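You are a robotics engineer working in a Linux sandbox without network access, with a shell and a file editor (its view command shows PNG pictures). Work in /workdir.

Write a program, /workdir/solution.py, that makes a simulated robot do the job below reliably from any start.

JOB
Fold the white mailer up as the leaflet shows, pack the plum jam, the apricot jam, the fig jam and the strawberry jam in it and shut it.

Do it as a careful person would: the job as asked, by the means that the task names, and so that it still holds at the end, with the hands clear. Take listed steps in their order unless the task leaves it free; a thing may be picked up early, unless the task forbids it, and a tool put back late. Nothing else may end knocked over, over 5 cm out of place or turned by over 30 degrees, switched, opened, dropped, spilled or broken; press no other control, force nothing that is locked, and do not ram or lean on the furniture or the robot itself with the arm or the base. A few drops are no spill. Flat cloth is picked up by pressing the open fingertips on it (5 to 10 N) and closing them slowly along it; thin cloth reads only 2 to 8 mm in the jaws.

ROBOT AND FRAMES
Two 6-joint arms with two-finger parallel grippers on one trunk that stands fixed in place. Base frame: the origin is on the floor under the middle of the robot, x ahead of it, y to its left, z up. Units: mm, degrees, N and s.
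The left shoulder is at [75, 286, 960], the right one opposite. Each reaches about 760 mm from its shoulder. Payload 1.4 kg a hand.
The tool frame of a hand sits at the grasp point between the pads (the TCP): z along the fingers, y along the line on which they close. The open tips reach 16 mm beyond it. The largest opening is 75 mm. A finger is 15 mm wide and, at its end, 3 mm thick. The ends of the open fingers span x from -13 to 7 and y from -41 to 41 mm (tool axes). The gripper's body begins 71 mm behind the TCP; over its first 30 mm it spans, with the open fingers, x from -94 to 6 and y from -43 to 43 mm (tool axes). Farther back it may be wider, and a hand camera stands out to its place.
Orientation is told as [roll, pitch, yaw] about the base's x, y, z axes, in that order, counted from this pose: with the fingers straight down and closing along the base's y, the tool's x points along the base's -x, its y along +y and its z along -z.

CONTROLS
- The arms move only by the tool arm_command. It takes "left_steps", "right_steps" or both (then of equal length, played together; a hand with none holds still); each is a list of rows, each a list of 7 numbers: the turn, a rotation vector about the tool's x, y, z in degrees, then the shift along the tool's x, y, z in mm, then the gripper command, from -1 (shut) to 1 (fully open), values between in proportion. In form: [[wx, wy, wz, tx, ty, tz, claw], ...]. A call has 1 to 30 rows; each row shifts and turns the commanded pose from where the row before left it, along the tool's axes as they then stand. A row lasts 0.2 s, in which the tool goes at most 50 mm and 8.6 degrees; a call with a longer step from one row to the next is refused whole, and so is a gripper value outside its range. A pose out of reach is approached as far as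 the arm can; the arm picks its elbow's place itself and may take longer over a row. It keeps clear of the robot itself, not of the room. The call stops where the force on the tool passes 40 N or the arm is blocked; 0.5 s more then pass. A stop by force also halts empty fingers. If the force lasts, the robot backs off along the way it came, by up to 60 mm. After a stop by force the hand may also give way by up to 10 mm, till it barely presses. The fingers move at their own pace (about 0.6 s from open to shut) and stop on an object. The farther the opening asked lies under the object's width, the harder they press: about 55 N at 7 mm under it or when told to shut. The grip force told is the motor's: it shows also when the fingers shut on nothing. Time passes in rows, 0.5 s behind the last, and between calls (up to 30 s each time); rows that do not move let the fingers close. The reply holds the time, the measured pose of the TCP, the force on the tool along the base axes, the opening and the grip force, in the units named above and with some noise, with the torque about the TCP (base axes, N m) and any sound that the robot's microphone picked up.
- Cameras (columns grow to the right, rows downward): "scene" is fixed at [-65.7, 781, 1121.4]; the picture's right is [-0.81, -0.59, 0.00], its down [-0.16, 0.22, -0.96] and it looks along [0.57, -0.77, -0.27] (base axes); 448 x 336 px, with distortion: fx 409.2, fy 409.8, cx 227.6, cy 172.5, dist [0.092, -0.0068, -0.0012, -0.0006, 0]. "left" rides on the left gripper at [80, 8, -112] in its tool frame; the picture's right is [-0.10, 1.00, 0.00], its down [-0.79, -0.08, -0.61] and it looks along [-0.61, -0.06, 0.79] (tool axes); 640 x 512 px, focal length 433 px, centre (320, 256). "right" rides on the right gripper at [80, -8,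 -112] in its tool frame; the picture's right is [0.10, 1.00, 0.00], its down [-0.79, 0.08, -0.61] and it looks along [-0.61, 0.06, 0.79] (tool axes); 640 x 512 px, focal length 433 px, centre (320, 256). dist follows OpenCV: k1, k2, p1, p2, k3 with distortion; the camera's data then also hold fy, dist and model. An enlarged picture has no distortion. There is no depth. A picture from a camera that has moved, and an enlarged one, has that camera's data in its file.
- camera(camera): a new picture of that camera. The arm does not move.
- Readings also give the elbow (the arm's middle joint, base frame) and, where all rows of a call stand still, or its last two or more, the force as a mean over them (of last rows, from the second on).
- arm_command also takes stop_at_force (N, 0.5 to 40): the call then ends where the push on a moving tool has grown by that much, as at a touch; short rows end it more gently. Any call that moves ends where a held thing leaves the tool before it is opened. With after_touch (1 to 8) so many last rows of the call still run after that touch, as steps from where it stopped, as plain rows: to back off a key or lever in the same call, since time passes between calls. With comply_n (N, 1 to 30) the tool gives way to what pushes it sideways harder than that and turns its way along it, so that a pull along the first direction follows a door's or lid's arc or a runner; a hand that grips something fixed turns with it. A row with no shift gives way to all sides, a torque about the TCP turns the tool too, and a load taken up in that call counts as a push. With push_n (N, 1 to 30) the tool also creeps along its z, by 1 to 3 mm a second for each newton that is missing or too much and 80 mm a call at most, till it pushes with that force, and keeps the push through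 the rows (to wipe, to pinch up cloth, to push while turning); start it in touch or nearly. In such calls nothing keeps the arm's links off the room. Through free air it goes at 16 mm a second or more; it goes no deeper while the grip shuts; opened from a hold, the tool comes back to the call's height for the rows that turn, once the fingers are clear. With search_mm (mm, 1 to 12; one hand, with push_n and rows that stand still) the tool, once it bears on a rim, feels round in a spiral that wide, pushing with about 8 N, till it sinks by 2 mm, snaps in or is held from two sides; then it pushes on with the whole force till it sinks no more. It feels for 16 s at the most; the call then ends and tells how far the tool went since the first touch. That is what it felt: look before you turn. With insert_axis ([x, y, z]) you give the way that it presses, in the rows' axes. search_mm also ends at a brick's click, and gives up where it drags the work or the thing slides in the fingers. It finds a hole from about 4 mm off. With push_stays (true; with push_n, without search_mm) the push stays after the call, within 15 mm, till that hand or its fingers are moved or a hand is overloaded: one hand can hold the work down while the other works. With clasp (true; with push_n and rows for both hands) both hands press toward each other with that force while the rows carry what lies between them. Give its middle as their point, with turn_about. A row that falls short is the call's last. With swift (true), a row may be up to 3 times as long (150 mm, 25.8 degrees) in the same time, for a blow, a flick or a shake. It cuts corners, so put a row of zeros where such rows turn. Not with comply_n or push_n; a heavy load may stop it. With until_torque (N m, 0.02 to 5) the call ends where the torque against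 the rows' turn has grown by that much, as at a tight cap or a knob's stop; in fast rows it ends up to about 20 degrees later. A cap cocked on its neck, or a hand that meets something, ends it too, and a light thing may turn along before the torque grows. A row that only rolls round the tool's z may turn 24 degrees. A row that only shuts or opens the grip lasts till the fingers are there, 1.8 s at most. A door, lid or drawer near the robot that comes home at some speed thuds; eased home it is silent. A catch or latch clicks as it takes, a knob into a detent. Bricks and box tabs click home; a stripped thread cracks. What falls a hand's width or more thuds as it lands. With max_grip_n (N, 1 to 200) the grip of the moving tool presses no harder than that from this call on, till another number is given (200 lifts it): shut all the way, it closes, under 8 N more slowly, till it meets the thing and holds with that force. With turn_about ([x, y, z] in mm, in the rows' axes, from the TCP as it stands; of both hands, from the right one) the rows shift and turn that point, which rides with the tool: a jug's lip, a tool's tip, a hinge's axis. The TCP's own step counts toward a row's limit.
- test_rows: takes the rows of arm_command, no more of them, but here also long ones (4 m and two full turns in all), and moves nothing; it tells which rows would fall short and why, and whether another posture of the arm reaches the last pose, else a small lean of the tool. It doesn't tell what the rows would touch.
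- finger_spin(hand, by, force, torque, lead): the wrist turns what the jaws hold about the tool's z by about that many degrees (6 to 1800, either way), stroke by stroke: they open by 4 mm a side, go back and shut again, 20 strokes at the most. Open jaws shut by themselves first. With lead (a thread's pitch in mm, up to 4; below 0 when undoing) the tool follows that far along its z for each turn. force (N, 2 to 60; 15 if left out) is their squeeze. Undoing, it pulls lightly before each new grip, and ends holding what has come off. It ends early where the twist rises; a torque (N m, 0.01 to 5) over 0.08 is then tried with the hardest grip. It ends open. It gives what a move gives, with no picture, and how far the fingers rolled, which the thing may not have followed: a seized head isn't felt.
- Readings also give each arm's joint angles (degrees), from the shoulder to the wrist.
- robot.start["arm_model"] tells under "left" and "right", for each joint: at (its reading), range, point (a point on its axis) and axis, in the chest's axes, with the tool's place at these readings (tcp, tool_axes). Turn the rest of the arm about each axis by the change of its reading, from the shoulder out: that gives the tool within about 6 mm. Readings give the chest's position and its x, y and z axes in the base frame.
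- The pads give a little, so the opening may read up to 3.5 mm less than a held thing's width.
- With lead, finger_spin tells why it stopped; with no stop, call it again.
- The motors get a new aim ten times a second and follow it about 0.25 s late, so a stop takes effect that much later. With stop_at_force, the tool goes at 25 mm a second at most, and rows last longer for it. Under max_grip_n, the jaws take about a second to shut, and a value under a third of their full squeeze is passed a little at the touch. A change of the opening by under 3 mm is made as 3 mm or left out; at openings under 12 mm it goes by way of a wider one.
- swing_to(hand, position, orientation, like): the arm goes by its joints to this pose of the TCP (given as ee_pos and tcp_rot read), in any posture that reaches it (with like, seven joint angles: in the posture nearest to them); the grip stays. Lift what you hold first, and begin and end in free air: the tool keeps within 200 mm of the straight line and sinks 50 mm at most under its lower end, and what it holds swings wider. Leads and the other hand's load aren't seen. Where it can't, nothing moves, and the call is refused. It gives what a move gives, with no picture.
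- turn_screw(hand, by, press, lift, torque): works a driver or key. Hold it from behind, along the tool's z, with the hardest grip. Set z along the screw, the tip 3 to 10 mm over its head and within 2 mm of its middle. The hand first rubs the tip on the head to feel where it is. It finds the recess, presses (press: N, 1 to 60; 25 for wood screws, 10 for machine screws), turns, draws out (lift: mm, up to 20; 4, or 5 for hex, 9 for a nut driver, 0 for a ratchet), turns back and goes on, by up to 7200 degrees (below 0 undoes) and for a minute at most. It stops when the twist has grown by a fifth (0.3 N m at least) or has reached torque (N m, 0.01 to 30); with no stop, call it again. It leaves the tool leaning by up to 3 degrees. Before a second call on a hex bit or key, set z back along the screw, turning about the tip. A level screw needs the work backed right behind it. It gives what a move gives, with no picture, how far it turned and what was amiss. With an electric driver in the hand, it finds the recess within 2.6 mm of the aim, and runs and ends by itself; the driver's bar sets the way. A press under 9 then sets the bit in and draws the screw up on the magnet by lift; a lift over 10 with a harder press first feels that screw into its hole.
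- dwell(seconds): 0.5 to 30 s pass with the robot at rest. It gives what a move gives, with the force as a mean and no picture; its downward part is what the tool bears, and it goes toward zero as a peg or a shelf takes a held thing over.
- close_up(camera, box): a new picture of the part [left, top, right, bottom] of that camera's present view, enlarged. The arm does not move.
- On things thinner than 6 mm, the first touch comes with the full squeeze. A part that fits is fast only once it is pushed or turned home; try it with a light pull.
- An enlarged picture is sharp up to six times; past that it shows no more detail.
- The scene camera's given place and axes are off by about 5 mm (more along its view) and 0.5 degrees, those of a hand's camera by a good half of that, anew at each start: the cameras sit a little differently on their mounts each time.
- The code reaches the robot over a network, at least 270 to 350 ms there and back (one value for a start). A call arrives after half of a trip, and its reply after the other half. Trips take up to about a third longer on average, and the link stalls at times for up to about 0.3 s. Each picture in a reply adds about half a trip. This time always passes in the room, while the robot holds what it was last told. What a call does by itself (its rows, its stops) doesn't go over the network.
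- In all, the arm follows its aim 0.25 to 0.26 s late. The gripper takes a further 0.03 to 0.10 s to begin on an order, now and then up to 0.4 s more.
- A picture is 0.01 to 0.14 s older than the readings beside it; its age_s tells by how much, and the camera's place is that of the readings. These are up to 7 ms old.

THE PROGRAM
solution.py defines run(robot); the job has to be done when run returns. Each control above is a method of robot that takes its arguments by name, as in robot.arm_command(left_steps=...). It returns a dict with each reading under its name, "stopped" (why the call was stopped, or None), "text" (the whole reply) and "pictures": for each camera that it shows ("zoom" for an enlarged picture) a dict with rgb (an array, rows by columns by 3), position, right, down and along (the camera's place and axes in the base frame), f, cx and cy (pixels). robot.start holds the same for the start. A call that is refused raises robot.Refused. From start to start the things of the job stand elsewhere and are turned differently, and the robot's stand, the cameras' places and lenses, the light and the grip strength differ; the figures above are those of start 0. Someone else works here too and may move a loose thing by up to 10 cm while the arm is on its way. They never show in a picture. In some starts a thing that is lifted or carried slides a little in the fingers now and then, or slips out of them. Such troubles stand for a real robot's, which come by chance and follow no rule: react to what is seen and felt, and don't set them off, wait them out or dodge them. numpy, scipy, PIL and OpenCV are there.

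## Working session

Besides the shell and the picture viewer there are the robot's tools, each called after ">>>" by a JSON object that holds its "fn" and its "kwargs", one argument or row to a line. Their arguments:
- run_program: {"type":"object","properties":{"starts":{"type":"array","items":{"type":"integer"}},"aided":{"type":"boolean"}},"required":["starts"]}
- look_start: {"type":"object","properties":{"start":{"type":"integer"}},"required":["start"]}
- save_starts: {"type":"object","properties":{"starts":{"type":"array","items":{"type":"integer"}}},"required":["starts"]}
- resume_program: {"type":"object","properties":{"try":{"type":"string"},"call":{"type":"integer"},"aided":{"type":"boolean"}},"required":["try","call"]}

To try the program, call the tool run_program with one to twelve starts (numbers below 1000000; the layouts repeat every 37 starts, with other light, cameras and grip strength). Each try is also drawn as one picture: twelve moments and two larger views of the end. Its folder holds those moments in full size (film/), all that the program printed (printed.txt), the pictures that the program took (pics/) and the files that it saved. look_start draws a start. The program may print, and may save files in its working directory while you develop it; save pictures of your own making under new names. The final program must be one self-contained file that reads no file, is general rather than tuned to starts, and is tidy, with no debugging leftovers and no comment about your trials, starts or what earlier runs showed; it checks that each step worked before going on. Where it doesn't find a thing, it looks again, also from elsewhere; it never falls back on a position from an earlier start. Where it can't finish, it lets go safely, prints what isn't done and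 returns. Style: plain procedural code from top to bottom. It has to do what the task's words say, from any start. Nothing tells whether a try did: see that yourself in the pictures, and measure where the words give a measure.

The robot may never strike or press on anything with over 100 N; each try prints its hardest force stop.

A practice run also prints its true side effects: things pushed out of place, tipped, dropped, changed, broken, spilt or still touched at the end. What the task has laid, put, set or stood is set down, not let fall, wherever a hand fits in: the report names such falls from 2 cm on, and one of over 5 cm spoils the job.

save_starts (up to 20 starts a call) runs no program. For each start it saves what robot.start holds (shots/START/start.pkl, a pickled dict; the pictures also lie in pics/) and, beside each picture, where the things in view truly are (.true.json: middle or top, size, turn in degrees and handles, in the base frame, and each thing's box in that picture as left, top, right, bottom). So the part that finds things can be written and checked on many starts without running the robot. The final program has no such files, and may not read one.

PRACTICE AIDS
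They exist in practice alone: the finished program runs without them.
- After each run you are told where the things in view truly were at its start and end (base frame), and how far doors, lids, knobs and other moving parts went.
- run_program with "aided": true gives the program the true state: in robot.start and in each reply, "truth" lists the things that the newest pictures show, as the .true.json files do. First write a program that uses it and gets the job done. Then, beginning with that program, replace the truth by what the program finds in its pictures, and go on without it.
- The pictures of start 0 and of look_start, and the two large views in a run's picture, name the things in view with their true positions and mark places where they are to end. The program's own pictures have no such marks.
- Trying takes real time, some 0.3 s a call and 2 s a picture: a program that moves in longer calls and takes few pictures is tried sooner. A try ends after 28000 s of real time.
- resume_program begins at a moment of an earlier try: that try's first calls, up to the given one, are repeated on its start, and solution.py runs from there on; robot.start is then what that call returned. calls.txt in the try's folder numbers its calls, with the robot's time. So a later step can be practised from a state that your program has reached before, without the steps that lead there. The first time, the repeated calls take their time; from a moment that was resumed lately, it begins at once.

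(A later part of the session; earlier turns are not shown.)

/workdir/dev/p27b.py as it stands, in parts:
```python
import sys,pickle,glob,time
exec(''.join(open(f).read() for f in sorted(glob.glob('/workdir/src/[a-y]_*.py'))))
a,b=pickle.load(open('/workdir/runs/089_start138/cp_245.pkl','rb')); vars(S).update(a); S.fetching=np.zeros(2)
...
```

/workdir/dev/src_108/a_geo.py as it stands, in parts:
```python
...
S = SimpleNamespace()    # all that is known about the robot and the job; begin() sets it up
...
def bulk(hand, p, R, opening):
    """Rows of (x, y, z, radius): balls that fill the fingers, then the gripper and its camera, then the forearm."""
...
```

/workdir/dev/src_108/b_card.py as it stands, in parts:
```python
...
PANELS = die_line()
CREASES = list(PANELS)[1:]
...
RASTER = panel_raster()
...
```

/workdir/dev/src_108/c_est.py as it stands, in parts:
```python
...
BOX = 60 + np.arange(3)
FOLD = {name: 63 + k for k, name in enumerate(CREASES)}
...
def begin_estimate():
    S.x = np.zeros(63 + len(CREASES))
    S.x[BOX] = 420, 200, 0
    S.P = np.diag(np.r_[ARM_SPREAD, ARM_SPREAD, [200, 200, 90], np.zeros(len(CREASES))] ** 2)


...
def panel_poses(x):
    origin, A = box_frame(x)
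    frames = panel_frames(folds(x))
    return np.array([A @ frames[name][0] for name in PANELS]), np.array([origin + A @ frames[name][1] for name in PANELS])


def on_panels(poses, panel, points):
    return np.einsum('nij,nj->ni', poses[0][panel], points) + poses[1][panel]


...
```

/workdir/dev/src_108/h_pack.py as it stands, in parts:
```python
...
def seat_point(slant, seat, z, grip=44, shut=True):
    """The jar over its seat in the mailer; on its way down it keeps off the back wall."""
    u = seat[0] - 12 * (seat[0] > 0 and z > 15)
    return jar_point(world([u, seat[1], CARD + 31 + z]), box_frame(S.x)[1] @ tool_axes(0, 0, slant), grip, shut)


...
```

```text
truly, at the start (base frame, mm): white mailer middle [278.0, 58.0, 771.0], turned -83.0 degrees; plum jam middle [507.0, -273.0, 799.0], turned 159.0 degrees; white mailer inside top [282.0, 59.0, 773.0], turned -83.0 degrees; apricot jam middle [440.0, -230.0, 799.0], turned 135.0 degrees; fig jam middle [396.0, -297.0, 799.0], turned 159.0 degrees; strawberry jam middle [464.0, -340.0, 799.0], turned 135.0 degrees; white mailer front wall middle [190.0, 48.0, 771.0], turned to -0.0 degrees (shut 90.0, open 0.0); white mailer right outer wall middle [292.0, -61.0, 771.0], turned to -0.0 degrees (shut 90.0, open 0.0); white mailer back wall middle [367.0, 69.0, 771.0], turned to -0.0 degrees (shut 90.0, open 0.0); white mailer right front ear middle [204.0, -61.0, 771.0], turned to -0.0 degrees (shut 90.0, open 0.0); white mailer right back ear middle [378.0, -41.0, 771.0], turned to 0.0 degrees (shut 90.0, open 0.0); white mailer right wall top middle [296.0, -95.0, 771.0], turned to 0.0 degrees (shut 90.0, open 0.0); white mailer left outer wall middle [265.0, 178.0, 771.0], turned to -0.0 degrees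 (shut 90.0, open 0.0); white mailer left front ear middle [179.0, 158.0, 771.0], turned to -0.0 degrees (shut 90.0, open 0.0); white mailer right inner wall middle [300.0, -129.0, 771.0], turned to 0.0 degrees (shut 90.0, open 0.0); white mailer left back ear middle [353.0, 178.0, 771.0], turned to 0.0 degrees (shut 90.0, open 0.0)
truly, at the end (base frame, mm): white mailer left wall top middle [341.0, 153.0, 835.0], turned to 88.2 degrees (shut 90.0, open 0.0); white mailer left lid wing middle [348.0, 149.0, 809.0], turned to 89.1 degrees (shut 90.0, open 0.0); white mailer lid middle [407.0, 99.0, 832.0], turned to 91.5 degrees (shut 90.0, open 0.0); white mailer left inner wall middle [344.0, 151.0, 804.0], turned to 91.1 degrees (shut 90.0, open 0.0); white mailer left outer wall middle [338.0, 155.0, 803.0], turned to 89.6 degrees (shut 90.0, open 0.0); white mailer back wall middle [443.0, 142.0, 803.0], turned to 90.9 degrees (shut 90.0, open 0.0); white mailer tuck flap middle [371.0, 57.0, 802.0], turned to 88.1 degrees (shut 90.0, open 0.0); white mailer front wall middle [369.0, 54.0, 803.0], turned to 89.4 degrees (shut 90.0, open 0.0); white mailer right wall top middle [471.0, 44.0, 835.0], turned to 77.3 degrees (shut 90.0, open 0.0); white mailer right inner wall middle [469.0, 46.0, 805.0], turned to 101.9 degrees (shut 90.0, open 0.0); white mailer right outer wall middle [474.0, 42.0, 803.0], turned to 89.7 degrees (shut 90.0, open 0.0); jam tray middle [452.0, -285.0, 776.0], turned 147.0 degrees; mailer leaflet middle [746.0, 76.0, 903.0], turned -93.0 degrees
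truly, parts that move: white mailer front wall turns from 90 (shut) to 0 (open) degrees: -0 at the start, -0 to 158.8 on the way, 89.4 at the end; white mailer right outer wall turns from 90 (shut) to 0 (open) degrees: -0 at the start, -0.2 to 90.5 on the way, 89.7 at the end; white mailer back wall turns from 90 (shut) to 0 (open) degrees: -0 at the start, -0.2 to 160.8 on the way, 90.9 at the end; white mailer right front ear turns from 90 (shut) to 0 (open) degrees: -0 at the start, -63 to 166.5 on the way, 89.5 at the end; white mailer right back ear turns from 90 (shut) to 0 (open) degrees: 0 at the start, -76.7 to 172 on the way, 89.5 at the end; white mailer right wall top turns from 90 (shut) to 0 (open) degrees: 0 at the start, -0.1 to 91.1 on the way, 77.3 at the end; white mailer left outer wall turns from 90 (shut) to 0 (open) degrees: -0 at the start, -1 to 90.5 on the way, 89.6 at the end; white mailer left front ear turns from 90 (shut) to 0 (open) degrees: -0 at the start, -63 to 164.6 on the way, 89.5 at the end

start 241: the program ran to its end; ended at 1352 s after 501 calls; force stops 4, the hardest at 46 N; side effects: none; picture: runs/108_start241/film.png
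truly, at the start (base frame, mm): white mailer middle [395.0, 258.0, 771.0], turned -19.0 degrees; plum jam middle [496.0, -205.0, 799.0], turned 95.0 degrees; white mailer inside top [397.0, 262.0, 773.0], turned -19.0 degrees; apricot jam middle [506.0, -126.0, 799.0], turned 71.0 degrees; fig jam middle [426.0, -115.0, 799.0], turned 95.0 degrees; strawberry jam middle [416.0, -195.0, 799.0], turned 71.0 degrees; white mailer front wall middle [366.0, 175.0, 771.0], turned to 0.0 degrees (shut 90.0, open 0.0); white mailer left front ear middle [262.0, 212.0, 771.0], turned to -0.0 degrees (shut 90.0, open 0.0); white mailer right front ear middle [470.0, 139.0, 771.0], turned to -0.0 degrees (shut 90.0, open 0.0); white mailer left outer wall middle [282.0, 298.0, 771.0], turned to -0.0 degrees (shut 90.0, open 0.0); white mailer left wall top middle [249.0, 310.0, 771.0], turned to -0.0 degrees (shut 90.0, open 0.0); white mailer left inner wall middle [217.0, 321.0, 771.0], turned to -0.0 degrees (shut 90.0, open 0.0); white mailer right outer wall middle [509.0, 218.0, 771.0], turned to -0.0 degrees (shut 90.0, open 0.0); white mailer back wall middle [425.0, 342.0, 771.0], turned to -0.0 degrees (shut 90.0, open 0.0); white mailer right wall top middle [541.0, 207.0, 771.0], turned to 0.0 degrees (shut 90.0, open 0.0); white mailer left back ear middle [320.0, 378.0, 771.0], turned to 0.0 degrees (shut 90.0, open 0.0)
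truly, at the end (base frame, mm): white mailer middle [327.0, 39.0, 771.0], turned -26.0 degrees; apricot jam middle [313.0, 83.0, 796.0], turned 112.0 degrees; fig jam middle [293.0, 40.0, 796.0], turned 132.0 degrees; white mailer left lid wing middle [263.0, 102.0, 887.0], turned to 69.3 degrees (shut 90.0, open 0.0); white mailer lid middle [349.0, 84.0, 890.0], turned to 7.5 degrees (shut 90.0, open 0.0); white mailer tuck flap middle [333.0, 52.0, 939.0], turned to 94.0 degrees (shut 90.0, open 0.0); white mailer left wall top middle [251.0, 77.0, 834.0], turned to 94.5 degrees (shut 90.0, open 0.0); white mailer left outer wall middle [248.0, 78.0, 803.0], turned to 89.6 degrees (shut 90.0, open 0.0); white mailer left inner wall middle [254.0, 75.0, 803.0], turned to 84.8 degrees (shut 90.0, open 0.0); white mailer back wall middle [352.0, 91.0, 803.0], turned to 90.4 degrees (shut 90.0, open 0.0); white mailer front wall middle [302.0, -12.0, 803.0], turned to 89.6 degrees (shut 90.0, open 0.0); white mailer right outer wall middle [407.0, 1.0, 803.0], turned to 89.6 degrees (shut 90.0, open 0.0); jam tray middle [461.0, -161.0, 776.0], turned 83.0 degrees
truly, parts that move: white mailer front wall turns from 90 (shut) to 0 (open) degrees: 0 at the start, 0 to 156.7 on the way, 89.6 at the end; white mailer left front ear turns from 90 (shut) to 0 (open) degrees: -0 at the start, -56.3 to 165.7 on the way, 89.5 at the end; white mailer right front ear turns from 90 (shut) to 0 (open) degrees: -0 at the start, -56.3 to 165.8 on the way, 89.5 at the end; white mailer left outer wall turns from 90 (shut) to 0 (open) degrees: -0 at the start, -0.1 to 90.4 on the way, 89.6 at the end; white mailer left wall top turns from 90 (shut) to 0 (open) degrees: -0 at the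 start, -1.1 to 98.9 on the way, 94.5 at the end; white mailer left inner wall turns from 90 (shut) to 0 (open) degrees: -0 at the start, -0 to 110.6 on the way, 84.8 at the end; white mailer right outer wall turns from 90 (shut) to 0 (open) degrees: -0 at the start, -0.1 to 90.5 on the way, 89.6 at the end; white mailer back wall turns from 90 (shut) to 0 (open) degrees: -0 at the start, -0.2 to 161.1 on the way, 90.4 at the end
Stopped because the lid does not stay shut. Not done: shutting the lid.

start 242: the program ran to its end; ended at 1331 s after 500 calls; force stops 0; side effects: none; picture: runs/108_start242/film.png
truly, at the start (base frame, mm): white mailer middle [441.0, 260.0, 771.0], turned -94.0 degrees; plum jam middle [610.0, -209.0, 799.0], turned 48.0 degrees; white mailer inside top [445.0, 259.0, 773.0], turned -94.0 degrees; apricot jam middle [675.0, -162.0, 799.0], turned 24.0 degrees; fig jam middle [628.0, -97.0, 799.0], turned 48.0 degrees; strawberry jam middle [563.0, -144.0, 799.0], turned 24.0 degrees; white mailer right front ear middle [346.0, 155.0, 771.0], turned to -0.0 degrees (shut 90.0, open 0.0); white mailer right wall top middle [431.0, 105.0, 771.0], turned to 0.0 degrees (shut 90.0, open 0.0); white mailer right inner wall middle [429.0, 71.0, 771.0], turned to 0.0 degrees (shut 90.0, open 0.0); white mailer right outer wall middle [433.0, 140.0, 771.0], turned to -0.0 degrees (shut 90.0, open 0.0); white mailer front wall middle [353.0, 266.0, 771.0], turned to 0.0 degrees (shut 90.0, open 0.0); white mailer right back ear middle [521.0, 144.0, 771.0], turned to 0.0 degrees (shut 90.0, open 0.0); white mailer left front ear middle [361.0, 376.0, 771.0], turned to -0.0 degrees (shut 90.0, open 0.0); jam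 tray middle [619.0, -153.0, 776.0], turned 36.0 degrees; white mailer back wall middle [530.0, 254.0, 771.0], turned to -0.0 degrees (shut 90.0, open 0.0); white mailer left outer wall middle [449.0, 379.0, 771.0], turned to -0.0 degrees (shut 90.0, open 0.0)
truly, at the end (base frame, mm): white mailer left wall top middle [377.0, 130.0, 835.0], turned to 89.6 degrees (shut 90.0, open 0.0); white mailer left lid wing middle [383.0, 126.0, 809.0], turned to 89.1 degrees (shut 90.0, open 0.0); white mailer lid middle [445.0, 79.0, 832.0], turned to 91.3 degrees (shut 90.0, open 0.0); white mailer left outer wall middle [374.0, 132.0, 803.0], turned to 89.6 degrees (shut 90.0, open 0.0); white mailer back wall middle [479.0, 124.0, 803.0], turned to 91.0 degrees (shut 90.0, open 0.0); white mailer tuck flap middle [412.0, 35.0, 802.0], turned to 88.3 degrees (shut 90.0, open 0.0); white mailer front wall middle [410.0, 33.0, 803.0], turned to 89.3 degrees (shut 90.0, open 0.0); white mailer right wall top middle [513.0, 28.0, 835.0], turned to 84.7 degrees (shut 90.0, open 0.0); white mailer right lid wing middle [506.0, 34.0, 809.0], turned to 91.9 degrees (shut 90.0, open 0.0); white mailer right inner wall middle [510.0, 30.0, 804.0], turned to 94.6 degrees (shut 90.0, open 0.0); white mailer right outer wall middle [515.0, 26.0, 803.0], turned to 89.6 degrees (shut 90.0, open 0.0); jam tray middle [619.0, -153.0, 776.0], turned 36.0 degrees
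truly, parts that move: white mailer right front ear turns from 90 (shut) to 0 (open) degrees: -0 at the start, -57.1 to 167.9 on the way, 89.5 at the end; white mailer right wall top turns from 90 (shut) to 0 (open) degrees: 0 at the start, -0.5 to 89.5 on the way, 84.7 at the end; white mailer right inner wall turns from 90 (shut) to 0 (open) degrees: 0 at the start, 0 to 132.8 on the way, 94.6 at the end; white mailer right outer wall turns from 90 (shut) to 0 (open) degrees: -0 at the start, -0.1 to 90.4 on the way, 89.6 at the end; white mailer front wall turns from 90 (shut) to 0 (open) degrees: 0 at the start, 0 to 157.1 on the way, 89.3 at the end; white mailer right back ear turns from 90 (shut) to 0 (open) degrees: 0 at the start, -77.6 to 172 on the way, 89.5 at the end; white mailer left front ear turns from 90 (shut) to 0 (open) degrees: -0 at the start, -57.1 to 166.2 on the way, 89.5 at the end; white mailer back wall turns from 90 (shut) to 0 (open) degrees: -0 at the start, -0.1 to 161.1 on the way, 91 at the end

start 243: the program ran to its end; ended at 1391 s after 507 calls; force stops 0; side effects: none; picture: runs/108_start243/film.png
truly, at the start (base frame, mm): white mailer middle [525.0, 167.0, 771.0], turned 51.0 degrees; plum jam middle [485.0, -204.0, 799.0], turned 89.0 degrees; white mailer inside top [522.0, 169.0, 773.0], turned 51.0 degrees; apricot jam middle [503.0, -126.0, 799.0], turned 65.0 degrees; fig jam middle [425.0, -108.0, 799.0], turned 89.0 degrees; strawberry jam middle [407.0, -186.0, 799.0], turned 65.0 degrees; white mailer left back ear middle [387.0, 137.0, 771.0], turned to 0.0 degrees (shut 90.0, open 0.0); white mailer left lid wing middle [324.0, 202.0, 771.0], turned to 0.0 degrees (shut 90.0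, open 0.0); white mailer left inner wall middle [404.0, 21.0, 771.0], turned to 0.0 degrees (shut 90.0, open 0.0); white mailer left wall top middle [426.0, 47.0, 771.0], turned to 0.0 degrees (shut 90.0, open 0.0); white mailer left outer wall middle [448.0, 74.0, 771.0], turned to -0.0 degrees (shut 90.0, open 0.0); white mailer lid middle [389.0, 279.0, 771.0], turned to -0.0 degrees (shut 90.0, open 0.0); white mailer back wall middle [456.0, 223.0, 771.0], turned to -0.0 degrees (shut 90.0, open 0.0); white mailer left front ear middle [522.0, 26.0, 771.0], turned to -0.0 degrees (shut 90.0, open 0.0); white mailer tuck flap middle [324.0, 332.0, 771.0], turned to 0.0 degrees (shut 90.0, open 0.0); jam tray middle [455.0, -156.0, 776.0], turned 77.0 degrees
truly, at the end (base frame, mm): white mailer left wall top middle [378.0, 134.0, 835.0], turned to 88.8 degrees (shut 90.0, open 0.0); white mailer left lid wing middle [385.0, 130.0, 809.0], turned to 89.1 degrees (shut 90.0, open 0.0); white mailer lid middle [446.0, 83.0, 832.0], turned to 91.3 degrees (shut 90.0, open 0.0); white mailer left outer wall middle [375.0, 136.0, 803.0], turned to 89.6 degrees (shut 90.0, open 0.0); white mailer back wall middle [480.0, 128.0, 803.0], turned to 91.1 degrees (shut 90.0, open 0.0); white mailer tuck flap middle [414.0, 39.0, 802.0], turned to 88.3 degrees (shut 90.0, open 0.0); white mailer front wall middle [412.0, 36.0, 803.0], turned to 89.3 degrees (shut 90.0, open 0.0); white mailer right wall top middle [515.0, 32.0, 835.0], turned to 82.5 degrees (shut 90.0, open 0.0); white mailer right lid wing middle [509.0, 38.0, 809.0], turned to 89.8 degrees (shut 90.0, open 0.0); white mailer right inner wall middle [512.0, 34.0, 804.0], turned to 96.8 degrees (shut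 90.0, open 0.0); white mailer right outer wall middle [517.0, 30.0, 803.0], turned to 89.6 degrees (shut 90.0, open 0.0); jam tray middle [455.0, -156.0, 776.0], turned 77.0 degrees
truly, parts that move: white mailer left back ear turns from 90 (shut) to 0 (open) degrees: 0 at the start, -71 to 163.3 on the way, 89.5 at the end; white mailer left lid wing turns from 90 (shut) to 0 (open) degrees: 0 at the start, 0 to 167.4 on the way, 89.1 at the end; white mailer left inner wall turns from 90 (shut) to 0 (open) degrees: 0 at the start, 0 to 110.1 on the way, 90.5 at the end; white mailer left wall top turns from 90 (shut) to 0 (open) degrees: 0 at the start, -0.6 to 97.1 on the way, 88.8 at the end; white mailer left outer wall turns from 90 (shut) to 0 (open) degrees: -0 at the start, -1.8 to 90.4 on the way, 89.6 at the end; white mailer lid turns from 90 (shut) to 0 (open) degrees: -0 at the start, -127.6 to 91.3 on the way, 91.3 at the end; white mailer back wall turns from 90 (shut) to 0 (open) degrees: -0 at the start, -0.2 to 160.9 on the way, 91.1 at the end; white mailer left front ear turns from 90 (shut) to 0 (open) degrees: -0 at the start, -54.7 to 168.7 on the way, 89.5 at the end

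start 244: the program ran to its end; ended at 1303 s after 488 calls; force stops 0; side effects: none; picture: runs/108_start244/film.png
truly, at the start (base frame, mm): white mailer middle [437.0, 205.0, 771.0], turned -83.0 degrees; plum jam middle [545.0, -236.0, 799.0], turned 87.0 degrees; white mailer inside top [441.0, 206.0, 773.0], turned -83.0 degrees; apricot jam middle [566.0, -159.0, 799.0], turned 63.0 degrees; fig jam middle [489.0, -138.0, 799.0], turned 87.0 degrees; strawberry jam middle [468.0, -215.0, 799.0], turned 63.0 degrees; white mailer right front ear middle [363.0, 85.0, 771.0], turned to -0.0 degrees (shut 90.0, open 0.0); white mailer front wall middle [349.0, 195.0, 771.0], turned to 0.0 degrees (shut 90.0, open 0.0); white mailer right outer wall middle [452.0, 86.0, 771.0], turned to -0.0 degrees (shut 90.0, open 0.0); white mailer right wall top middle [456.0, 52.0, 771.0], turned to 0.0 degrees (shut 90.0, open 0.0); white mailer right inner wall middle [460.0, 18.0, 771.0], turned to 0.0 degrees (shut 90.0, open 0.0); white mailer left front ear middle [337.0, 305.0, 771.0], turned to -0.0 degrees (shut 90.0, open 0.0); white mailer right back ear middle [537.0, 106.0, 771.0], turned to 0.0 degrees (shut 90.0, open 0.0); white mailer left outer wall middle [423.0, 324.0, 771.0], turned to -0.0 degrees (shut 90.0, open 0.0); white mailer back wall middle [526.0, 216.0, 771.0], turned to -0.0 degrees (shut 90.0, open 0.0); white mailer left wall top middle [419.0, 359.0, 771.0], turned to 0.0 degrees (shut 90.0, open 0.0)
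truly, at the end (base frame, mm): white mailer left wall top middle [380.0, 141.0, 835.0], turned to 88.9 degrees (shut 90.0, open 0.0); white mailer left lid wing middle [387.0, 136.0, 809.0], turned to 89.1 degrees (shut 90.0, open 0.0); white mailer lid middle [446.0, 87.0, 832.0], turned to 91.5 degrees (shut 90.0, open 0.0); white mailer left outer wall middle [377.0, 143.0, 803.0], turned to 89.6 degrees (shut 90.0, open 0.0); white mailer back wall middle [482.0, 131.0, 803.0], turned to 90.9 degrees (shut 90.0, open 0.0); white mailer tuck flap middle [412.0, 44.0, 802.0], turned to 88.1 degrees (shut 90.0, open 0.0); white mailer front wall middle [410.0, 42.0, 803.0], turned to 89.3 degrees (shut 90.0, open 0.0); white mailer right wall top middle [512.0, 33.0, 835.0], turned to 84.6 degrees (shut 90.0, open 0.0); white mailer right inner wall middle [509.0, 36.0, 804.0], turned to 94.7 degrees (shut 90.0, open 0.0); white mailer right outer wall middle [515.0, 31.0, 803.0], turned to 89.6 degrees (shut 90.0, open 0.0); jam tray middle [517.0, -187.0, 776.0], turned 75.0 degrees
truly, parts that move: white mailer right front ear turns from 90 (shut) to 0 (open) degrees: -0 at the start, -54.5 to 167.8 on the way, 89.5 at the end; white mailer front wall turns from 90 (shut) to 0 (open) degrees: 0 at the start, 0 to 156.3 on the way, 89.3 at the end; white mailer right outer wall turns from 90 (shut) to 0 (open) degrees: -0 at the start, -0.1 to 91.5 on the way, 89.6 at the end; white mailer right wall top turns from 90 (shut) to 0 (open) degrees: 0 at the start, -0.4 to 89.6 on the way, 84.6 at the end; white mailer right inner wall turns from 90 (shut) to 0 (open) degrees: 0 at the start, 0 to 124.8 on the way, 94.7 at the end; white mailer left front ear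 turns from 90 (shut) to 0 (open) degrees: -0 at the start, -54.5 to 168.1 on the way, 89.5 at the end; white mailer right back ear turns from 90 (shut) to 0 (open) degrees: 0 at the start, -40.6 to 172 on the way, 89.5 at the end; white mailer left outer wall turns from 90 (shut) to 0 (open) degrees: -0 at the start, -1.2 to 90.5 on the way, 89.6 at the end

start 245: the program ran to its end; ended at 1253 s after 457 calls; force stops 1, the hardest at 40 N; side effects: none; picture: runs/108_start245/film.png
truly, at the start (base frame, mm): white mailer middle [383.0, 187.0, 771.0], turned -76.0 degrees; plum jam middle [562.0, -252.0, 799.0], turned 136.0 degrees; white mailer inside top [387.0, 188.0, 773.0], turned -76.0 degrees; apricot jam middle [518.0, -186.0, 799.0], turned 112.0 degrees; fig jam middle [451.0, -231.0, 799.0], turned 136.0 degrees; strawberry jam middle [496.0, -297.0, 799.0], turned 112.0 degrees; white mailer right front ear middle [325.0, 58.0, 771.0], turned to -0.0 degrees (shut 90.0, open 0.0); white mailer front wall middle [297.0, 164.0, 771.0], turned to 0.0 degrees (shut 90.0, open 0.0); white mailer right outer wall middle [413.0, 70.0, 771.0], turned to -0.0 degrees (shut 90.0, open 0.0); white mailer right wall top middle [421.0, 37.0, 771.0], turned to 0.0 degrees (shut 90.0, open 0.0); white mailer right inner wall middle [430.0, 3.0, 771.0], turned to 0.0 degrees (shut 90.0, open 0.0); white mailer left front ear middle [270.0, 272.0, 771.0], turned to -0.0 degrees (shut 90.0, open 0.0); white mailer right back ear middle [495.0, 101.0, 771.0], turned to 0.0 degrees (shut 90.0, open 0.0); white mailer back wall middle [469.0, 209.0, 771.0], turned to -0.0 degrees (shut 90.0, open 0.0); white mailer left outer wall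 middle [353.0, 303.0, 771.0], turned to -0.0 degrees (shut 90.0, open 0.0); white mailer left wall top middle [344.0, 337.0, 771.0], turned to 0.0 degrees (shut 90.0, open 0.0)
truly, at the end (base frame, mm): white mailer left wall top middle [355.0, 143.0, 835.0], turned to 89.9 degrees (shut 90.0, open 0.0); white mailer left lid wing middle [362.0, 139.0, 809.0], turned to 89.1 degrees (shut 90.0, open 0.0); white mailer lid middle [419.0, 86.0, 832.0], turned to 91.5 degrees (shut 90.0, open 0.0); white mailer left outer wall middle [353.0, 145.0, 803.0], turned to 89.6 degrees (shut 90.0, open 0.0); white mailer back wall middle [457.0, 128.0, 803.0], turned to 90.9 degrees (shut 90.0, open 0.0); white mailer tuck flap middle [382.0, 45.0, 802.0], turned to 88.1 degrees (shut 90.0, open 0.0); white mailer front wall middle [380.0, 43.0, 803.0], turned to 89.3 degrees (shut 90.0, open 0.0); white mailer right wall top middle [482.0, 29.0, 835.0], turned to 86.6 degrees (shut 90.0, open 0.0); white mailer right inner wall middle [479.0, 31.0, 804.0], turned to 92.7 degrees (shut 90.0, open 0.0); white mailer right outer wall middle [484.0, 26.0, 803.0], turned to 89.6 degrees (shut 90.0, open 0.0); jam tray middle [507.0, -241.0, 776.0], turned 124.0 degrees
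truly, parts that move: white mailer right front ear turns from 90 (shut) to 0 (open) degrees: -0 at the start, -57 to 165.8 on the way, 89.5 at the end; white mailer front wall turns from 90 (shut) to 0 (open) degrees: 0 at the start, 0 to 157.2 on the way, 89.3 at the end; white mailer right outer wall turns from 90 (shut) to 0 (open) degrees: -0 at the start, -0.1 to 90.5 on the way, 89.6 at the end; white mailer right wall top turns from 90 (shut) to 0 (open) degrees: 0 at the start, -0.3 to 91.2 on the way, 86.6 at the end; white mailer right inner wall turns from 90 (shut) to 0 (open) degrees: 0 at the start, 0 to 126.3 on the way, 92.7 at the end; white mailer left front ear turns from 90 (shut) to 0 (open) degrees: -0 at the start, -57 to 168 on the way, 89.5 at the end; white mailer right back ear turns from 90 (shut) to 0 (open) degrees: 0 at the start, -76.3 to 172 on the way, 89.5 at the end; white mailer back wall turns from 90 (shut) to 0 (open) degrees: -0 at the start, -0.3 to 160.7 on the way, 90.9 at the end
```

```bash
cd /workdir; python3 dev/ov.py 108 | cut -c1-260; echo; awk '/close_side left/{f=1} f' runs/108_start241/log.txt | grep -v "^  \. " | cut -c1-190 | head -70
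```

```text
234: fj LwL FwL PwL LwR > FwR PwR LiL LiR > Ltu Ftu Lfr Lfr Ffr FW > BW |S > e e R T12 |S e e R T16 Q > J J {407 row 6 (right hand): the held thing left the tool; } [407 arm was stopped] REC J fj J J J LID END lid=92 tuck=88
235: fj LwR FwR > PwR LwL > FwL PwL LiL LiR > Ltu Ftu Lfr Lfr Ffr FW BW > |S > e e R T14 |S e e R T7 Q > J J J J LID END lid=92 tuck=88
236: fj LwL LwL FwL PwL LwR > FwR PwR LiL LiR > Ltu Ftu Lfr Lfr Ffr FW BW > |S > e e R T29 |S e e R T15 Q > J J J J LID END lid=92 tuck=88
237: fj LwL LwL FwL PwL LwR > FwR PwR LiL LiR > Ltu Ltu Ftu Lfr Ffr FW BW > |S > e e R T25 |S e e R T12 {362 left hand out of reach, approached as far as the arm can: row 1 (row 1: the arm can't take that pose from } {365 row 5 (left hand): the force on the to
238: fj s> LwL FwL PwL > LwR > FwR PwR LiL > LiR > Ltu Ltu Ftu Lfr Lfr Ffr FW BW > |S > e e R T16 |S e e R T9 Q > J J J J LID END lid=92 tuck=88
239: fj LwL FwL PwL LwR > FwR > PwR LiL > LiL LiR > Ltu Ftu Lfr Lfr Ffr FW BW > |S > e e R T9 |S > e e R T11 Q > J J J J LID END lid=92 tuck=88
240: fj LwL FwL PwL LwR > FwR PwR LiL LiR > Ltu Ftu Lfr Ffr Ffr FW BW > |S > e e R T11 |S e e R T |S R T {416 row 4 (left hand): the force on the tool passed its limit at 43 N (the readings are from after } [416 arm was stopped] |S R T10 Q > J J J J LID END li
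241: fj LwR FwR > PwR LwL > FwL PwL LiL LiR > Ltu Ftu Lfr Lfr Ffr FW BW > |S > e e R T12 |S e e R T3 Q > J J J J LID {456 row 3 (left hand): the force on the tool passed its limit at 46 N (the readings are from after } [456 arm was stopped] REC LID {471 row 3 
242: fj LwL FwL PwL LwR > FwR PwR LiL > LiR > Ltu Ltu Ftu Lfr Lfr Ffr FW BW > |S > e e R T14 |S e e R T9 Q > J {389 row 6 (right hand): the held thing left the tool; } [389 arm was stopped] REC J fj J J J J LID END lid=91 tuck=88
243: fj LwR LwR FwR > > PwR LwL FwL PwL > LiL LiR LiR > Ltu Ltu Ftu Lfr Lfr Ffr FW BW > |S > e e R T13 |S e e {353 left hand out of reach, approached as far as the arm can: row 5 (row 5: joint 4 at its end (1 is at the sh} [353 arm was stopped] REC {354 left h
244: fj LwL FwL PwL > LwR FwR PwR LiL LiR > Ltu Ltu Ftu Lfr Lfr Ffr FW BW > |S > e e R T10 |S e e R T27 Q > J J J J LID END lid=92 tuck=88
245: fj LwL FwL PwL LwR > FwR PwR LiL LiR > Ltu Ftu Lfr Lfr Ffr FW > BW {216 row 2 (right hand): the force on the tool passed its limit at 40 N (the readings are from after} [216 arm was stopped] REC |S > e e R T9 |S e e R T12 Q > J J J J LID END lid=92 tuck=8

== 303 t854 close_side left 0 [400. 197.   5.]
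== 303 t854 grip_wall r 13 46 [400. 197.   5.]
  fit 307 r [0.67]  moved [ 2. -1.  1.] off [-7. -7. -2.]
== 309 t874 fold_ear l 14 [1, 0, 0, 44] [400. 197.   5.]
  fit 311 l [0.83]  moved [ 5.  0. -1.] off [-11.  -8.  -1.]
  fit 318 l [0.79]  moved [ 1.  2. -1.] off [-12.  -8.  -1.] feL=94~1/91
== 318 t897 fold_ear l 13 [1, 10, 0, 44] [396. 195.   6.]
  fit 320 l [0.86]  moved [-5. -2. -1.] off [-8. -6. -1.]
  fit 327 l [0.9]  moved [-0.  1. -1.] off [-7. -5. -1.] beL=97~1/94
== 327 t920 roll_over l 14 25 [401. 198.   6.]
  fit 329 l [0.72]  moved [ 0. -2.  1.] off [-8. -4. -1.]
== 335 t944 latch left [400. 199.   6.]
   !! 338 heard: click, click
  fit 350 r [0.71]  moved [ 1.  3. -0.] off [-10.  -9.  -1.] oL=94~3/90?
  fit 355 l [0.87]  moved [-3. -2. -0.] off [-8. -7. -1.] tuck=72~8/66? wL=73~2/70? wR=92~1/91?
== 355 t993 square_wing 1 0 [401. 199.   6.]
== 355 t993 drag [400 100  52] [401. 199.   6.]
  fit 357 l [0.71]  moved [ 1. -1. -0.] off [-9. -6. -1.] tuck=72~8/66?
  fit 362 l [0.72]  moved [ 1. -0. -1.] off [-12.  -8.  -1.] tuck=72~8/66?
  fit 367 r [0.7]  moved [-5. -0. -2.] off [-12.  -5.  -2.] tuck=67~4/66
  fit 373 r [0.63]  moved [ 1. -3. -2.] off [-9. -6. -1.] tuck=67~3/66 wL=88~1/88
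== 373 t1045 pack [398. 103.  52.]
== 373 t1045 pack_jar 0 [398. 103.  52.]
  lid near [ 488.  -137.1  819.8]
  carry ((22, 0),)
  fit 380 r [0.75]  moved [-3.  1.  1.] off [-7. -4. -1.]
  lids 390 [392. 148.] true [ 496. -205.  799.] [401. 155. 796.] [ 426. -115.  799.] [ 416. -195.  799.]
== 390 t1081 pack_jar 1 [400. 105.  52.]
  lid near [ 476.4 -216.5  821.3]
  carry ((26, 0),)
  fit 397 r [0.56, 0.6, 0.62]  moved [ 0. -0.  1.] off [-8. -6. -1.]
  lids 407 [442. 106.] true [453. 114. 796.] [401. 155. 796.] [ 426. -115.  799.] [ 416. -195.  799.]
== 407 t1116 pack_jar 2 [400. 105.  52.]
  lid near [ 409.6 -127.6  822.6]
  carry ((22, 0),)
  fit 414 r [0.74]  moved [ 1. -2.  1.] off [-10.  -6.  -1.] wL=84~2/78WRONG
  lids 425 [360. 108.] true [453. 114. 796.] [401. 155. 796.] [371. 114. 796.] [ 416. -195.  799.]
== 425 t1150 pack_jar 3 [398. 105.  52.]
  lid near [ 397.9 -203.3  821.4]
  carry ((22, 0),)
  fit 432 r [0.72]  moved [1. 1. 1.] off [-9. -7. -2.]
  lids 442 [408.  65.] true [453. 114. 796.] [401. 155. 796.] [371. 114. 796.] [419.  73. 796.]
== 442 t1182 check_seats [399. 104.  51.]
  fit 444 r [0.75]  moved [ 2. -1. -1.] off [-11.  -7.  -1.]
  lids 444 [389. 144.] true [453. 114. 796.] [401. 155. 796.] [371. 114. 796.] [419.  73. 796.]
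  lids 444 [438. 104.] true [453. 114. 796.] [401. 155. 796.] [371. 114. 796.] [419.  73. 796.]
  lids 444 [358. 105.] true [453. 114. 796.] [401. 155. 796.] [371. 114. 796.] [419.  73. 796.]
  lids 444 [406.  64.] true [453. 114. 796.] [401. 155. 796.] [371. 114. 796.] [419.  73. 796.]
  free []
== 444 t1185 shut [397. 104.  52.]
== 444 t1185 shut_lid 0 [397. 104.  52.]
  fit 448 l [0.77]  moved [-5.  2.  1.] off [-8. -5. -2.]
   !! 456 stopped in row 3 (left hand): the force on the tool passed its limit at 46 N (the readings are from after the stop); the commanded pose is now the mea [-3.6, 1.8, 13.2] [-0.8, 0.6,
   !! UPSET 456 the arm was stopped in ['shut', 'until', 'shut_lid', 'move', 'drive']
== 456 t1222 recover [400. 106.  51.]
  fit 460 l [0.78]  moved [23.  6. -0.] off [-10.  -7.  -2.] lid=-5~0/-7 tuck=67~2/82WRONG
== 460 t1230 shut_lid 1 [386.  82.  48.]
  fit 462 l [0.4, 0.38, 0.35] FAILED moved [0. 0. 0.] off [-10.  -7.  -2.] tuck=67~2/82WRONG
  fit 464 l [0.78]  moved [1. 1. 0.] off [-9. -8. -1.] tuck=67~2/82WRONG
   !! 471 stopped in row 3 (left hand): the force on the tool passed its limit at 45 N (the readings are from after the stop); the commanded pose is now the mea [-3.9, 2.2, 11.3] [-0.5, 0.1,
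   !! UPSET 471 the arm was stopped in ['shut', 'until', 'shut_lid', 'move', 'drive']
== 471 t1265 recover [387.  81.  49.]
  fit 475 l [0.71]  moved [22.  5. -1.] off [-10.  -8.  -1.] lid=8~0/7 tuck=67~2/88WRONG
== 475 t1273 shut_lid 2 [370.  59.  46.]
  fit 477 l [0.42, 0.42, 0.4]  moved [-1. -2.  1.] off [-10.  -7.  -1.] tuck=67~2/87WRONG
   !! 483 stopped in row 3 (left hand): the force on the tool passed its limit at 44 N (the readings are from after the stop); the commanded pose is now the mea [-3.4, 1.9, 11.0] [-0.3, 0.4,
   !! UPSET 483 the arm was stopped in ['shut', 'until', 'shut_lid', 'move', 'drive']
== 483 t1299 recover [370.  60.  46.]
  fit 487 l [0.07, 0.57, 0.21] FAILED moved [0. 0. 0.] off [ 25. -13. -21.] lid=8~50/-11 tuck=67~2/91WRONG wL=77~2/69WRONG
  fit 489 l [0.09, 0.81]  moved [ 56. -29.   1.] off [-9. -8. -2.] lid=-12~1/-11 tuck=67~2/93WRONG
```

```bash
cd /workdir; awk '/== 373 t1045 pack_jar/{f=1} /== 460 t1230/{f=0} f' runs/108_start241/log.txt | grep "^  \. \|^==" | cut -c1-150 | head -80
```

```text
== 373 t1045 pack_jar 0 [398. 103.  52.]
  . 374  r [-134. -221.   86.] F [ 3. -0.  0.] g 74.8 0 wL=88 wR=91 B[407. 109.  53.]
  . 376  r [-133. -220.   25.] F [-0.  0.  1.] g 61.9 0 wL=88 wR=91 B[407. 109.  53.]
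  . 377  r [-132. -220.   24.] F [-3.  2.  0.] g 43.5 31 wL=88 wR=91 B[407. 109.  53.]
  . 378  r [-131. -221.  104.] F [-1. -1. -2.] g 43.5 30 wL=88 wR=91 B[407. 109.  53.]
  . 379  r [ 17.  34. 106.] F [-6.  0. -1.] g 43.5 31 lid=-73 wL=88 B[407. 109.  53.]
  . 381  r [14. 32. 38.] F [ 1.  0. -0.] g 43.5 31 lid=-73 wL=88 B[407. 109.  53.]
  . 382  r [28. 32. 38.] F [-4.  0. -1.] g 43.5 31 lid=-73 wL=88 B[408. 111.  53.]
  . 383  r [27. 32. 34.] F [-4. -0. -1.] g 43.5 32 lid=-73 wL=88 B[408. 111.  53.]
  . 384  r [29. 32. 32.] F [-0. -0.  0.] g 43.5 31 lid=-73 wL=88 B[408. 111.  53.]
  . 385  r [30. 32. 30.] F [-0. -0.  0.] g 43.5 31 lid=-73 wL=88 B[408. 111.  53.]
  . 386  r [30. 31. 27.] F [ 1. -0. -0.] g 43.5 31 lid=-73 wL=85 B[408. 111.  53.]
  . 387  r [28. 31. 24.] F [ 0. -1.  7.] g 43.5 31 lid=-73 wL=85 B[408. 111.  53.]
  . 388  r [26. 31. 17.] F [ 2.  0. -1.] g 53.7 0 lid=-73 B[408. 111.  53.]
  . 389  r [16. 32. 97.] F [ 1. -0. -2.] g 53.7 0 lid=-73 wL=78 B[408. 111.  53.]
== 390 t1081 pack_jar 1 [400. 105.  52.]
  . 391  r [-205. -261.   86.] F [ 2. -1. -1.] g 75.1 0 wL=78 tuck=66 B[408. 111.  53.]
  . 393  r [-205. -262.   26.] F [ 0. -1.  1.] g 61.9 0 wL=78 tuck=66 B[408. 111.  53.]
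  . 394  r [-205. -261.   25.] F [-0.  0.  1.] g 43.9 31 wL=78 tuck=66 B[408. 111.  53.]
  . 395  r [-202. -260.  106.] F [-0. -0. -1.] g 43.9 32 wL=78 tuck=66 B[408. 111.  53.]
  . 396  r [ 16. -32. 104.] F [-4.  0. -2.] g 43.9 32 lid=-73 wR=91 B[408. 111.  53.]
  . 398  r [ 15. -32.  39.] F [-1. -0.  0.] g 43.9 31 lid=-73 wR=91 B[408. 111.  53.]
  . 399  r [ 29. -32.  38.] F [-5.  1. -1.] g 43.9 31 lid=-73 wR=91 B[408. 111.  53.]
  . 400  r [ 28. -32.  33.] F [-4. -0. -1.] g 43.9 32 lid=-73 wR=91 B[408. 111.  53.]
  . 401  r [ 30. -33.  31.] F [-1. -0.  0.] g 43.9 31 lid=-73 wR=91 B[408. 111.  53.]
  . 402  r [ 30. -33.  29.] F [-1. -0.  0.] g 43.9 32 lid=-73 wR=91 B[408. 111.  53.]
  . 403  r [ 28. -32.  24.] F [-0. -1.  3.] g 43.9 32 lid=-73 wR=91 B[408. 111.  53.]
  . 404  r [ 28. -32.  24.] F [ 0. -1.  7.] g 43.9 31 lid=-73 wR=91 B[408. 111.  53.]
  . 405  r [ 29. -32.  22.] F [-0.  0.  1.] g 53.7 0 lid=-73 wR=91 B[408. 111.  53.]
  . 406  r [ 17. -31.  98.] F [-0. -1. -1.] g 53.7 0 lid=-73 wR=91 B[408. 111.  53.]
== 407 t1116 pack_jar 2 [400. 105.  52.]
  . 408  r [-174. -155.   85.] F [ 2. -1. -0.] g 74.8 0 wL=78 B[408. 111.  53.]
  . 410  r [-177. -153.   28.] F [-1.  0.  1.] g 61.5 0 wL=78 B[408. 111.  53.]
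  . 411  r [-177. -154.   27.] F [-2.  2. -0.] g 44.2 30 wL=78 B[408. 111.  53.]
  . 412  r [-176. -155.  107.] F [ 0. -1. -1.] g 44.2 31 wL=78 wR=91 B[408. 111.  53.]
  . 413  r [-22.  32. 104.] F [ 1. -1. -1.] g 44.2 30 wL=78 B[408. 111.  53.]
  . 415  r [-25.  31.  40.] F [-1. -1. -1.] g 44.2 30  B[408. 111.  53.]
  . 416  r [-22.  32.  38.] F [-0. -0.  0.] g 44.2 30  B[408. 111.  53.]
  . 417  r [-23.  32.  34.] F [ 1. -0. -1.] g 44.2 30  B[408. 111.  53.]
  . 418  r [-23.  32.  31.] F [-1. -1.  0.] g 44.2 30  B[408. 111.  53.]
  . 419  r [-23.  32.  27.] F [ 0. -0.  0.] g 44.2 31  B[408. 111.  53.]
  . 420  r [-24.  32.  25.] F [-0.  1.  4.] g 44.2 30  B[408. 111.  53.]
  . 421  r [-24.  32.  24.] F [-2. -0.  6.] g 44.2 30  B[408. 111.  53.]
  . 422  r [-23.  32.  24.] F [-2. -0.  7.] g 44.2 31  B[408. 111.  53.]
  . 423  r [-22.  32.  21.] F [0. 0. 1.] g 54.1 0  B[408. 111.  53.]
  . 424  r [-22.  32.  97.] F [ 1. -0. -2.] g 54.1 0  B[408. 111.  53.]
== 425 t1150 pack_jar 3 [398. 105.  52.]
  . 426  r [-241. -195.   88.] F [ 1. -1.  0.] g 75.1 0 wL=78 tuck=66 B[408. 111.  53.]
  . 428  r [-241. -192.   27.] F [-0.  0.  1.] g 62.2 0 wL=78 tuck=66 B[408. 111.  53.]
  . 429  r [-241. -192.   27.] F [-2.  2.  1.] g 43.5 32 wL=78 tuck=66 B[408. 111.  53.]
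  . 430  r [-241. -193.  107.] F [ 0.  0. -2.] g 43.5 33 wL=78 tuck=66 B[408. 111.  53.]
  . 431  r [-23. -31. 105.] F [-3.  1. -2.] g 43.5 32 wR=91 B[408. 111.  53.]
  . 433  r [-25. -31.  41.] F [-0. -0.  0.] g 43.5 32  B[408. 111.  53.]
  . 434  r [-25. -32.  38.] F [-2. -0. -0.] g 43.5 32  B[408. 111.  53.]
  . 435  r [-23. -32.  34.] F [-0. -1.  0.] g 43.5 31  B[408. 111.  53.]
  . 436  r [-23. -31.  31.] F [ 0.  1. -0.] g 43.5 32  B[408. 111.  53.]
  . 437  r [-23. -31.  28.] F [-0. -0. -0.] g 43.5 32  B[408. 111.  53.]
  . 438  r [-23. -32.  26.] F [ 0. -0. -0.] g 43.5 32  B[408. 111.  53.]
  . 439  r [-23. -32.  24.] F [ 0. -0.  7.] g 43.5 32  B[408. 111.  53.]
  . 440  r [-21. -31.  24.] F [-3.  1.  1.] g 54.4 0  B[408. 111.  53.]
  . 441  r [-22. -32. 100.] F [ 1.  1. -2.] g 54.4 0 wR=91 B[408. 111.  53.]
== 442 t1182 check_seats [399. 104.  51.]
== 444 t1185 shut [397. 104.  52.]
== 444 t1185 shut_lid 0 [397. 104.  52.]
  . 449  l [119.  20. 103.] F [ 3. -1.  0.] g 74.8 0 lid=-72 wL=78 wR=91 tuck=66 B[408. 111.  53.]
  . 452  l [ -0.  13. 121.] F [0. 1. 4.] g 35.0 1 lid=20 wL=76 wR=91 tuck=143 B[400. 100.  56.]
  . 453  l [  3.  10. 106.] F [ 8.  3. 18.] g 44.5 10 lid=23 wL=75 wR=91 tuck=143 B[400. 100.  56.]
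  . 454  l [-13.   8. 101.] F [-2.  5. 23.] g 61.9 4 lid=22 wL=75 wR=91 tuck=106 B[400. 100.  55.]
  . 455  l [-32.   4.  94.] F [10.  4. 29.] g 75.1 0 lid=25 wL=74 wR=91 tuck=103 B[396.  89.  50.]
== 456 t1222 recover [400. 106.  51.]
```

```bash
cd /workdir; python3 - <<'E'
import re,glob
for f in sorted(glob.glob('runs/*/log.txt')):
    if int(f[5:8])<88: continue
    t=open(f).read()
    m=re.search(r'== \d+ t\d+ pack \[.*?== \d+ t\d+ shut_lid',t,re.S)
    if not m: continue
    L=[l for l in m[0].split('\n') if l.startswith('  . ')]
    o=[]
    for k in('wL','wR','lid'):
        v=[int(x) for l in L for x in re.findall(k+r'=(-?\d+)',l)]
        if v: o.append(f'{k} {v[0]}>{min(v)}..{max(v)}>{v[-1]}')
    a=[int(x) for k in('wL','wR') for l in L for x in re.findall(k+r'=(-?\d+)',l)]
    if min(a)<87 or max(a)>96: print(f[5:17],*o,re.findall(r'carry \(\((\d+)',m[0]))
E
cat > /tmp/cl.py <<'E'
import glob
exec(''.join(open(f).read() for f in sorted(glob.glob('/workdir/src/[a-y]_*.py'))))
begin_estimate(); S.x[BOX]=400,100,52
for n in CREASES: S.x[FOLD[n]]=90
S.x[FOLD['tuck']]=68
fine=np.array([(RASTER[r,c],c/2-130,r/2-230) for r in range(0,920,4) for c in range(0,860,4) if RASTER[r,c]<255])
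names=list(PANELS)
for lid in(-68,-74,-80):
  S.x[FOLD['lid']]=lid
  P=on_panels(panel_poses(S.x),fine[:,0].astype(int),np.c_[fine[:,1:],np.zeros(len(fine))])
  for seat in((29,32),(-22,32)):
   for part in (('wing',1),'lid','back','front',('top',1)):
    o=[]
    for slant in(14,22,26,30,34,42):
        p=seat_point(slant,seat,-7,54); b=bulk('right',p.p,p.R,54)
        o.append((cdist(b[:,:3],P[fine[:,0]==names.index(part)]).min(1)-b[:,3]).min())
    if min(o)<12: print(lid,seat,part,np.round(o))
E
python3 /tmp/cl.py
```

```text
089_start111 wL 71>71..90>90 wR 92>92..92>92 lid -78>-78..-78>-78 []
089_start113 wL 70>70..90>90 wR 90>90..90>90 lid -76>-76..-76>-76 []
089_start114 wL 70>70..90>90 wR 94>94..94>94 lid -78>-79..-78>-79 []
089_start115 wL 71>70..90>90 wR 90>90..90>90 lid -77>-77..-77>-77 []
089_start122 wL 70>70..90>90 wR 92>92..92>92 lid -72>-72..-72>-72 []
089_start125 wL 71>71..90>90 wR 92>92..92>92 lid -77>-78..-77>-78 []
089_start145 wL 70>70..90>90 wR 93>93..93>93 lid -75>-75..-74>-75 []
102_start196 wL 88>80..88>80 wR 90>86..90>86 lid -68>-72..-68>-72 ['26', '26', '22', '22']
102_start204 wL 89>86..89>86 wR 92>92..92>92 lid -74>-79..-74>-79 ['22', '22', '22', '22']
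102_start211 wL 89>84..89>84 wR 91>88..91>88 lid -73>-78..-73>-78 ['22', '22', '22', '22']
104_start232 wL 89>84..89>84 wR 90>90..90>90 lid -72>-75..-72>-75 ['22', '26', '22', '22']
108_start240 wL 88>84..88>84 wR 93>93..93>93 lid -74>-77..-74>-77 ['22', '26', '22', '22']
108_start241 wL 88>78..88>78 wR 91>91..91>91 lid -73>-73..-73>-73 ['22', '26', '22', '22']
-68 (29, 32) ('wing', 1) [-8.  0.  5. 10. 15. 25.]
-68 (29, 32) lid [ 6. 13. 16. 20. 23. 28.]
-68 (29, 32) back [ 6. 12. 16. 19. 21. 23.]
-68 (29, 32) ('top', 1) [5. 4. 4. 4. 4. 3.]
-68 (-22, 32) front [16. 10.  7.  4.  1. -4.]
-68 (-22, 32) ('top', 1) [5. 4. 4. 4. 4. 4.]
-74 (29, 32) ('wing', 1) [-6.  3.  8. 13. 17. 27.]
-74 (29, 32) lid [ 6. 13. 16. 20. 23. 28.]
-74 (29, 32) back [ 6. 12. 16. 19. 21. 23.]
-74 (29, 32) ('top', 1) [5. 4. 4. 4. 4. 3.]
-74 (-22, 32) front [16. 10.  7.  4.  1. -4.]
-74 (-22, 32) ('top', 1) [5. 4. 4. 4. 4. 4.]
-80 (29, 32) ('wing', 1) [-4.  6. 10. 15. 20. 28.]
-80 (29, 32) lid [ 6. 13. 16. 20. 23. 28.]
-80 (29, 32) back [ 6. 12. 16. 19. 21. 23.]
-80 (29, 32) ('top', 1) [5. 4. 4. 4. 4. 3.]
-80 (-22, 32) front [16. 10.  7.  4.  1. -4.]
-80 (-22, 32) ('top', 1) [5. 4. 4. 4. 4. 4.]
```

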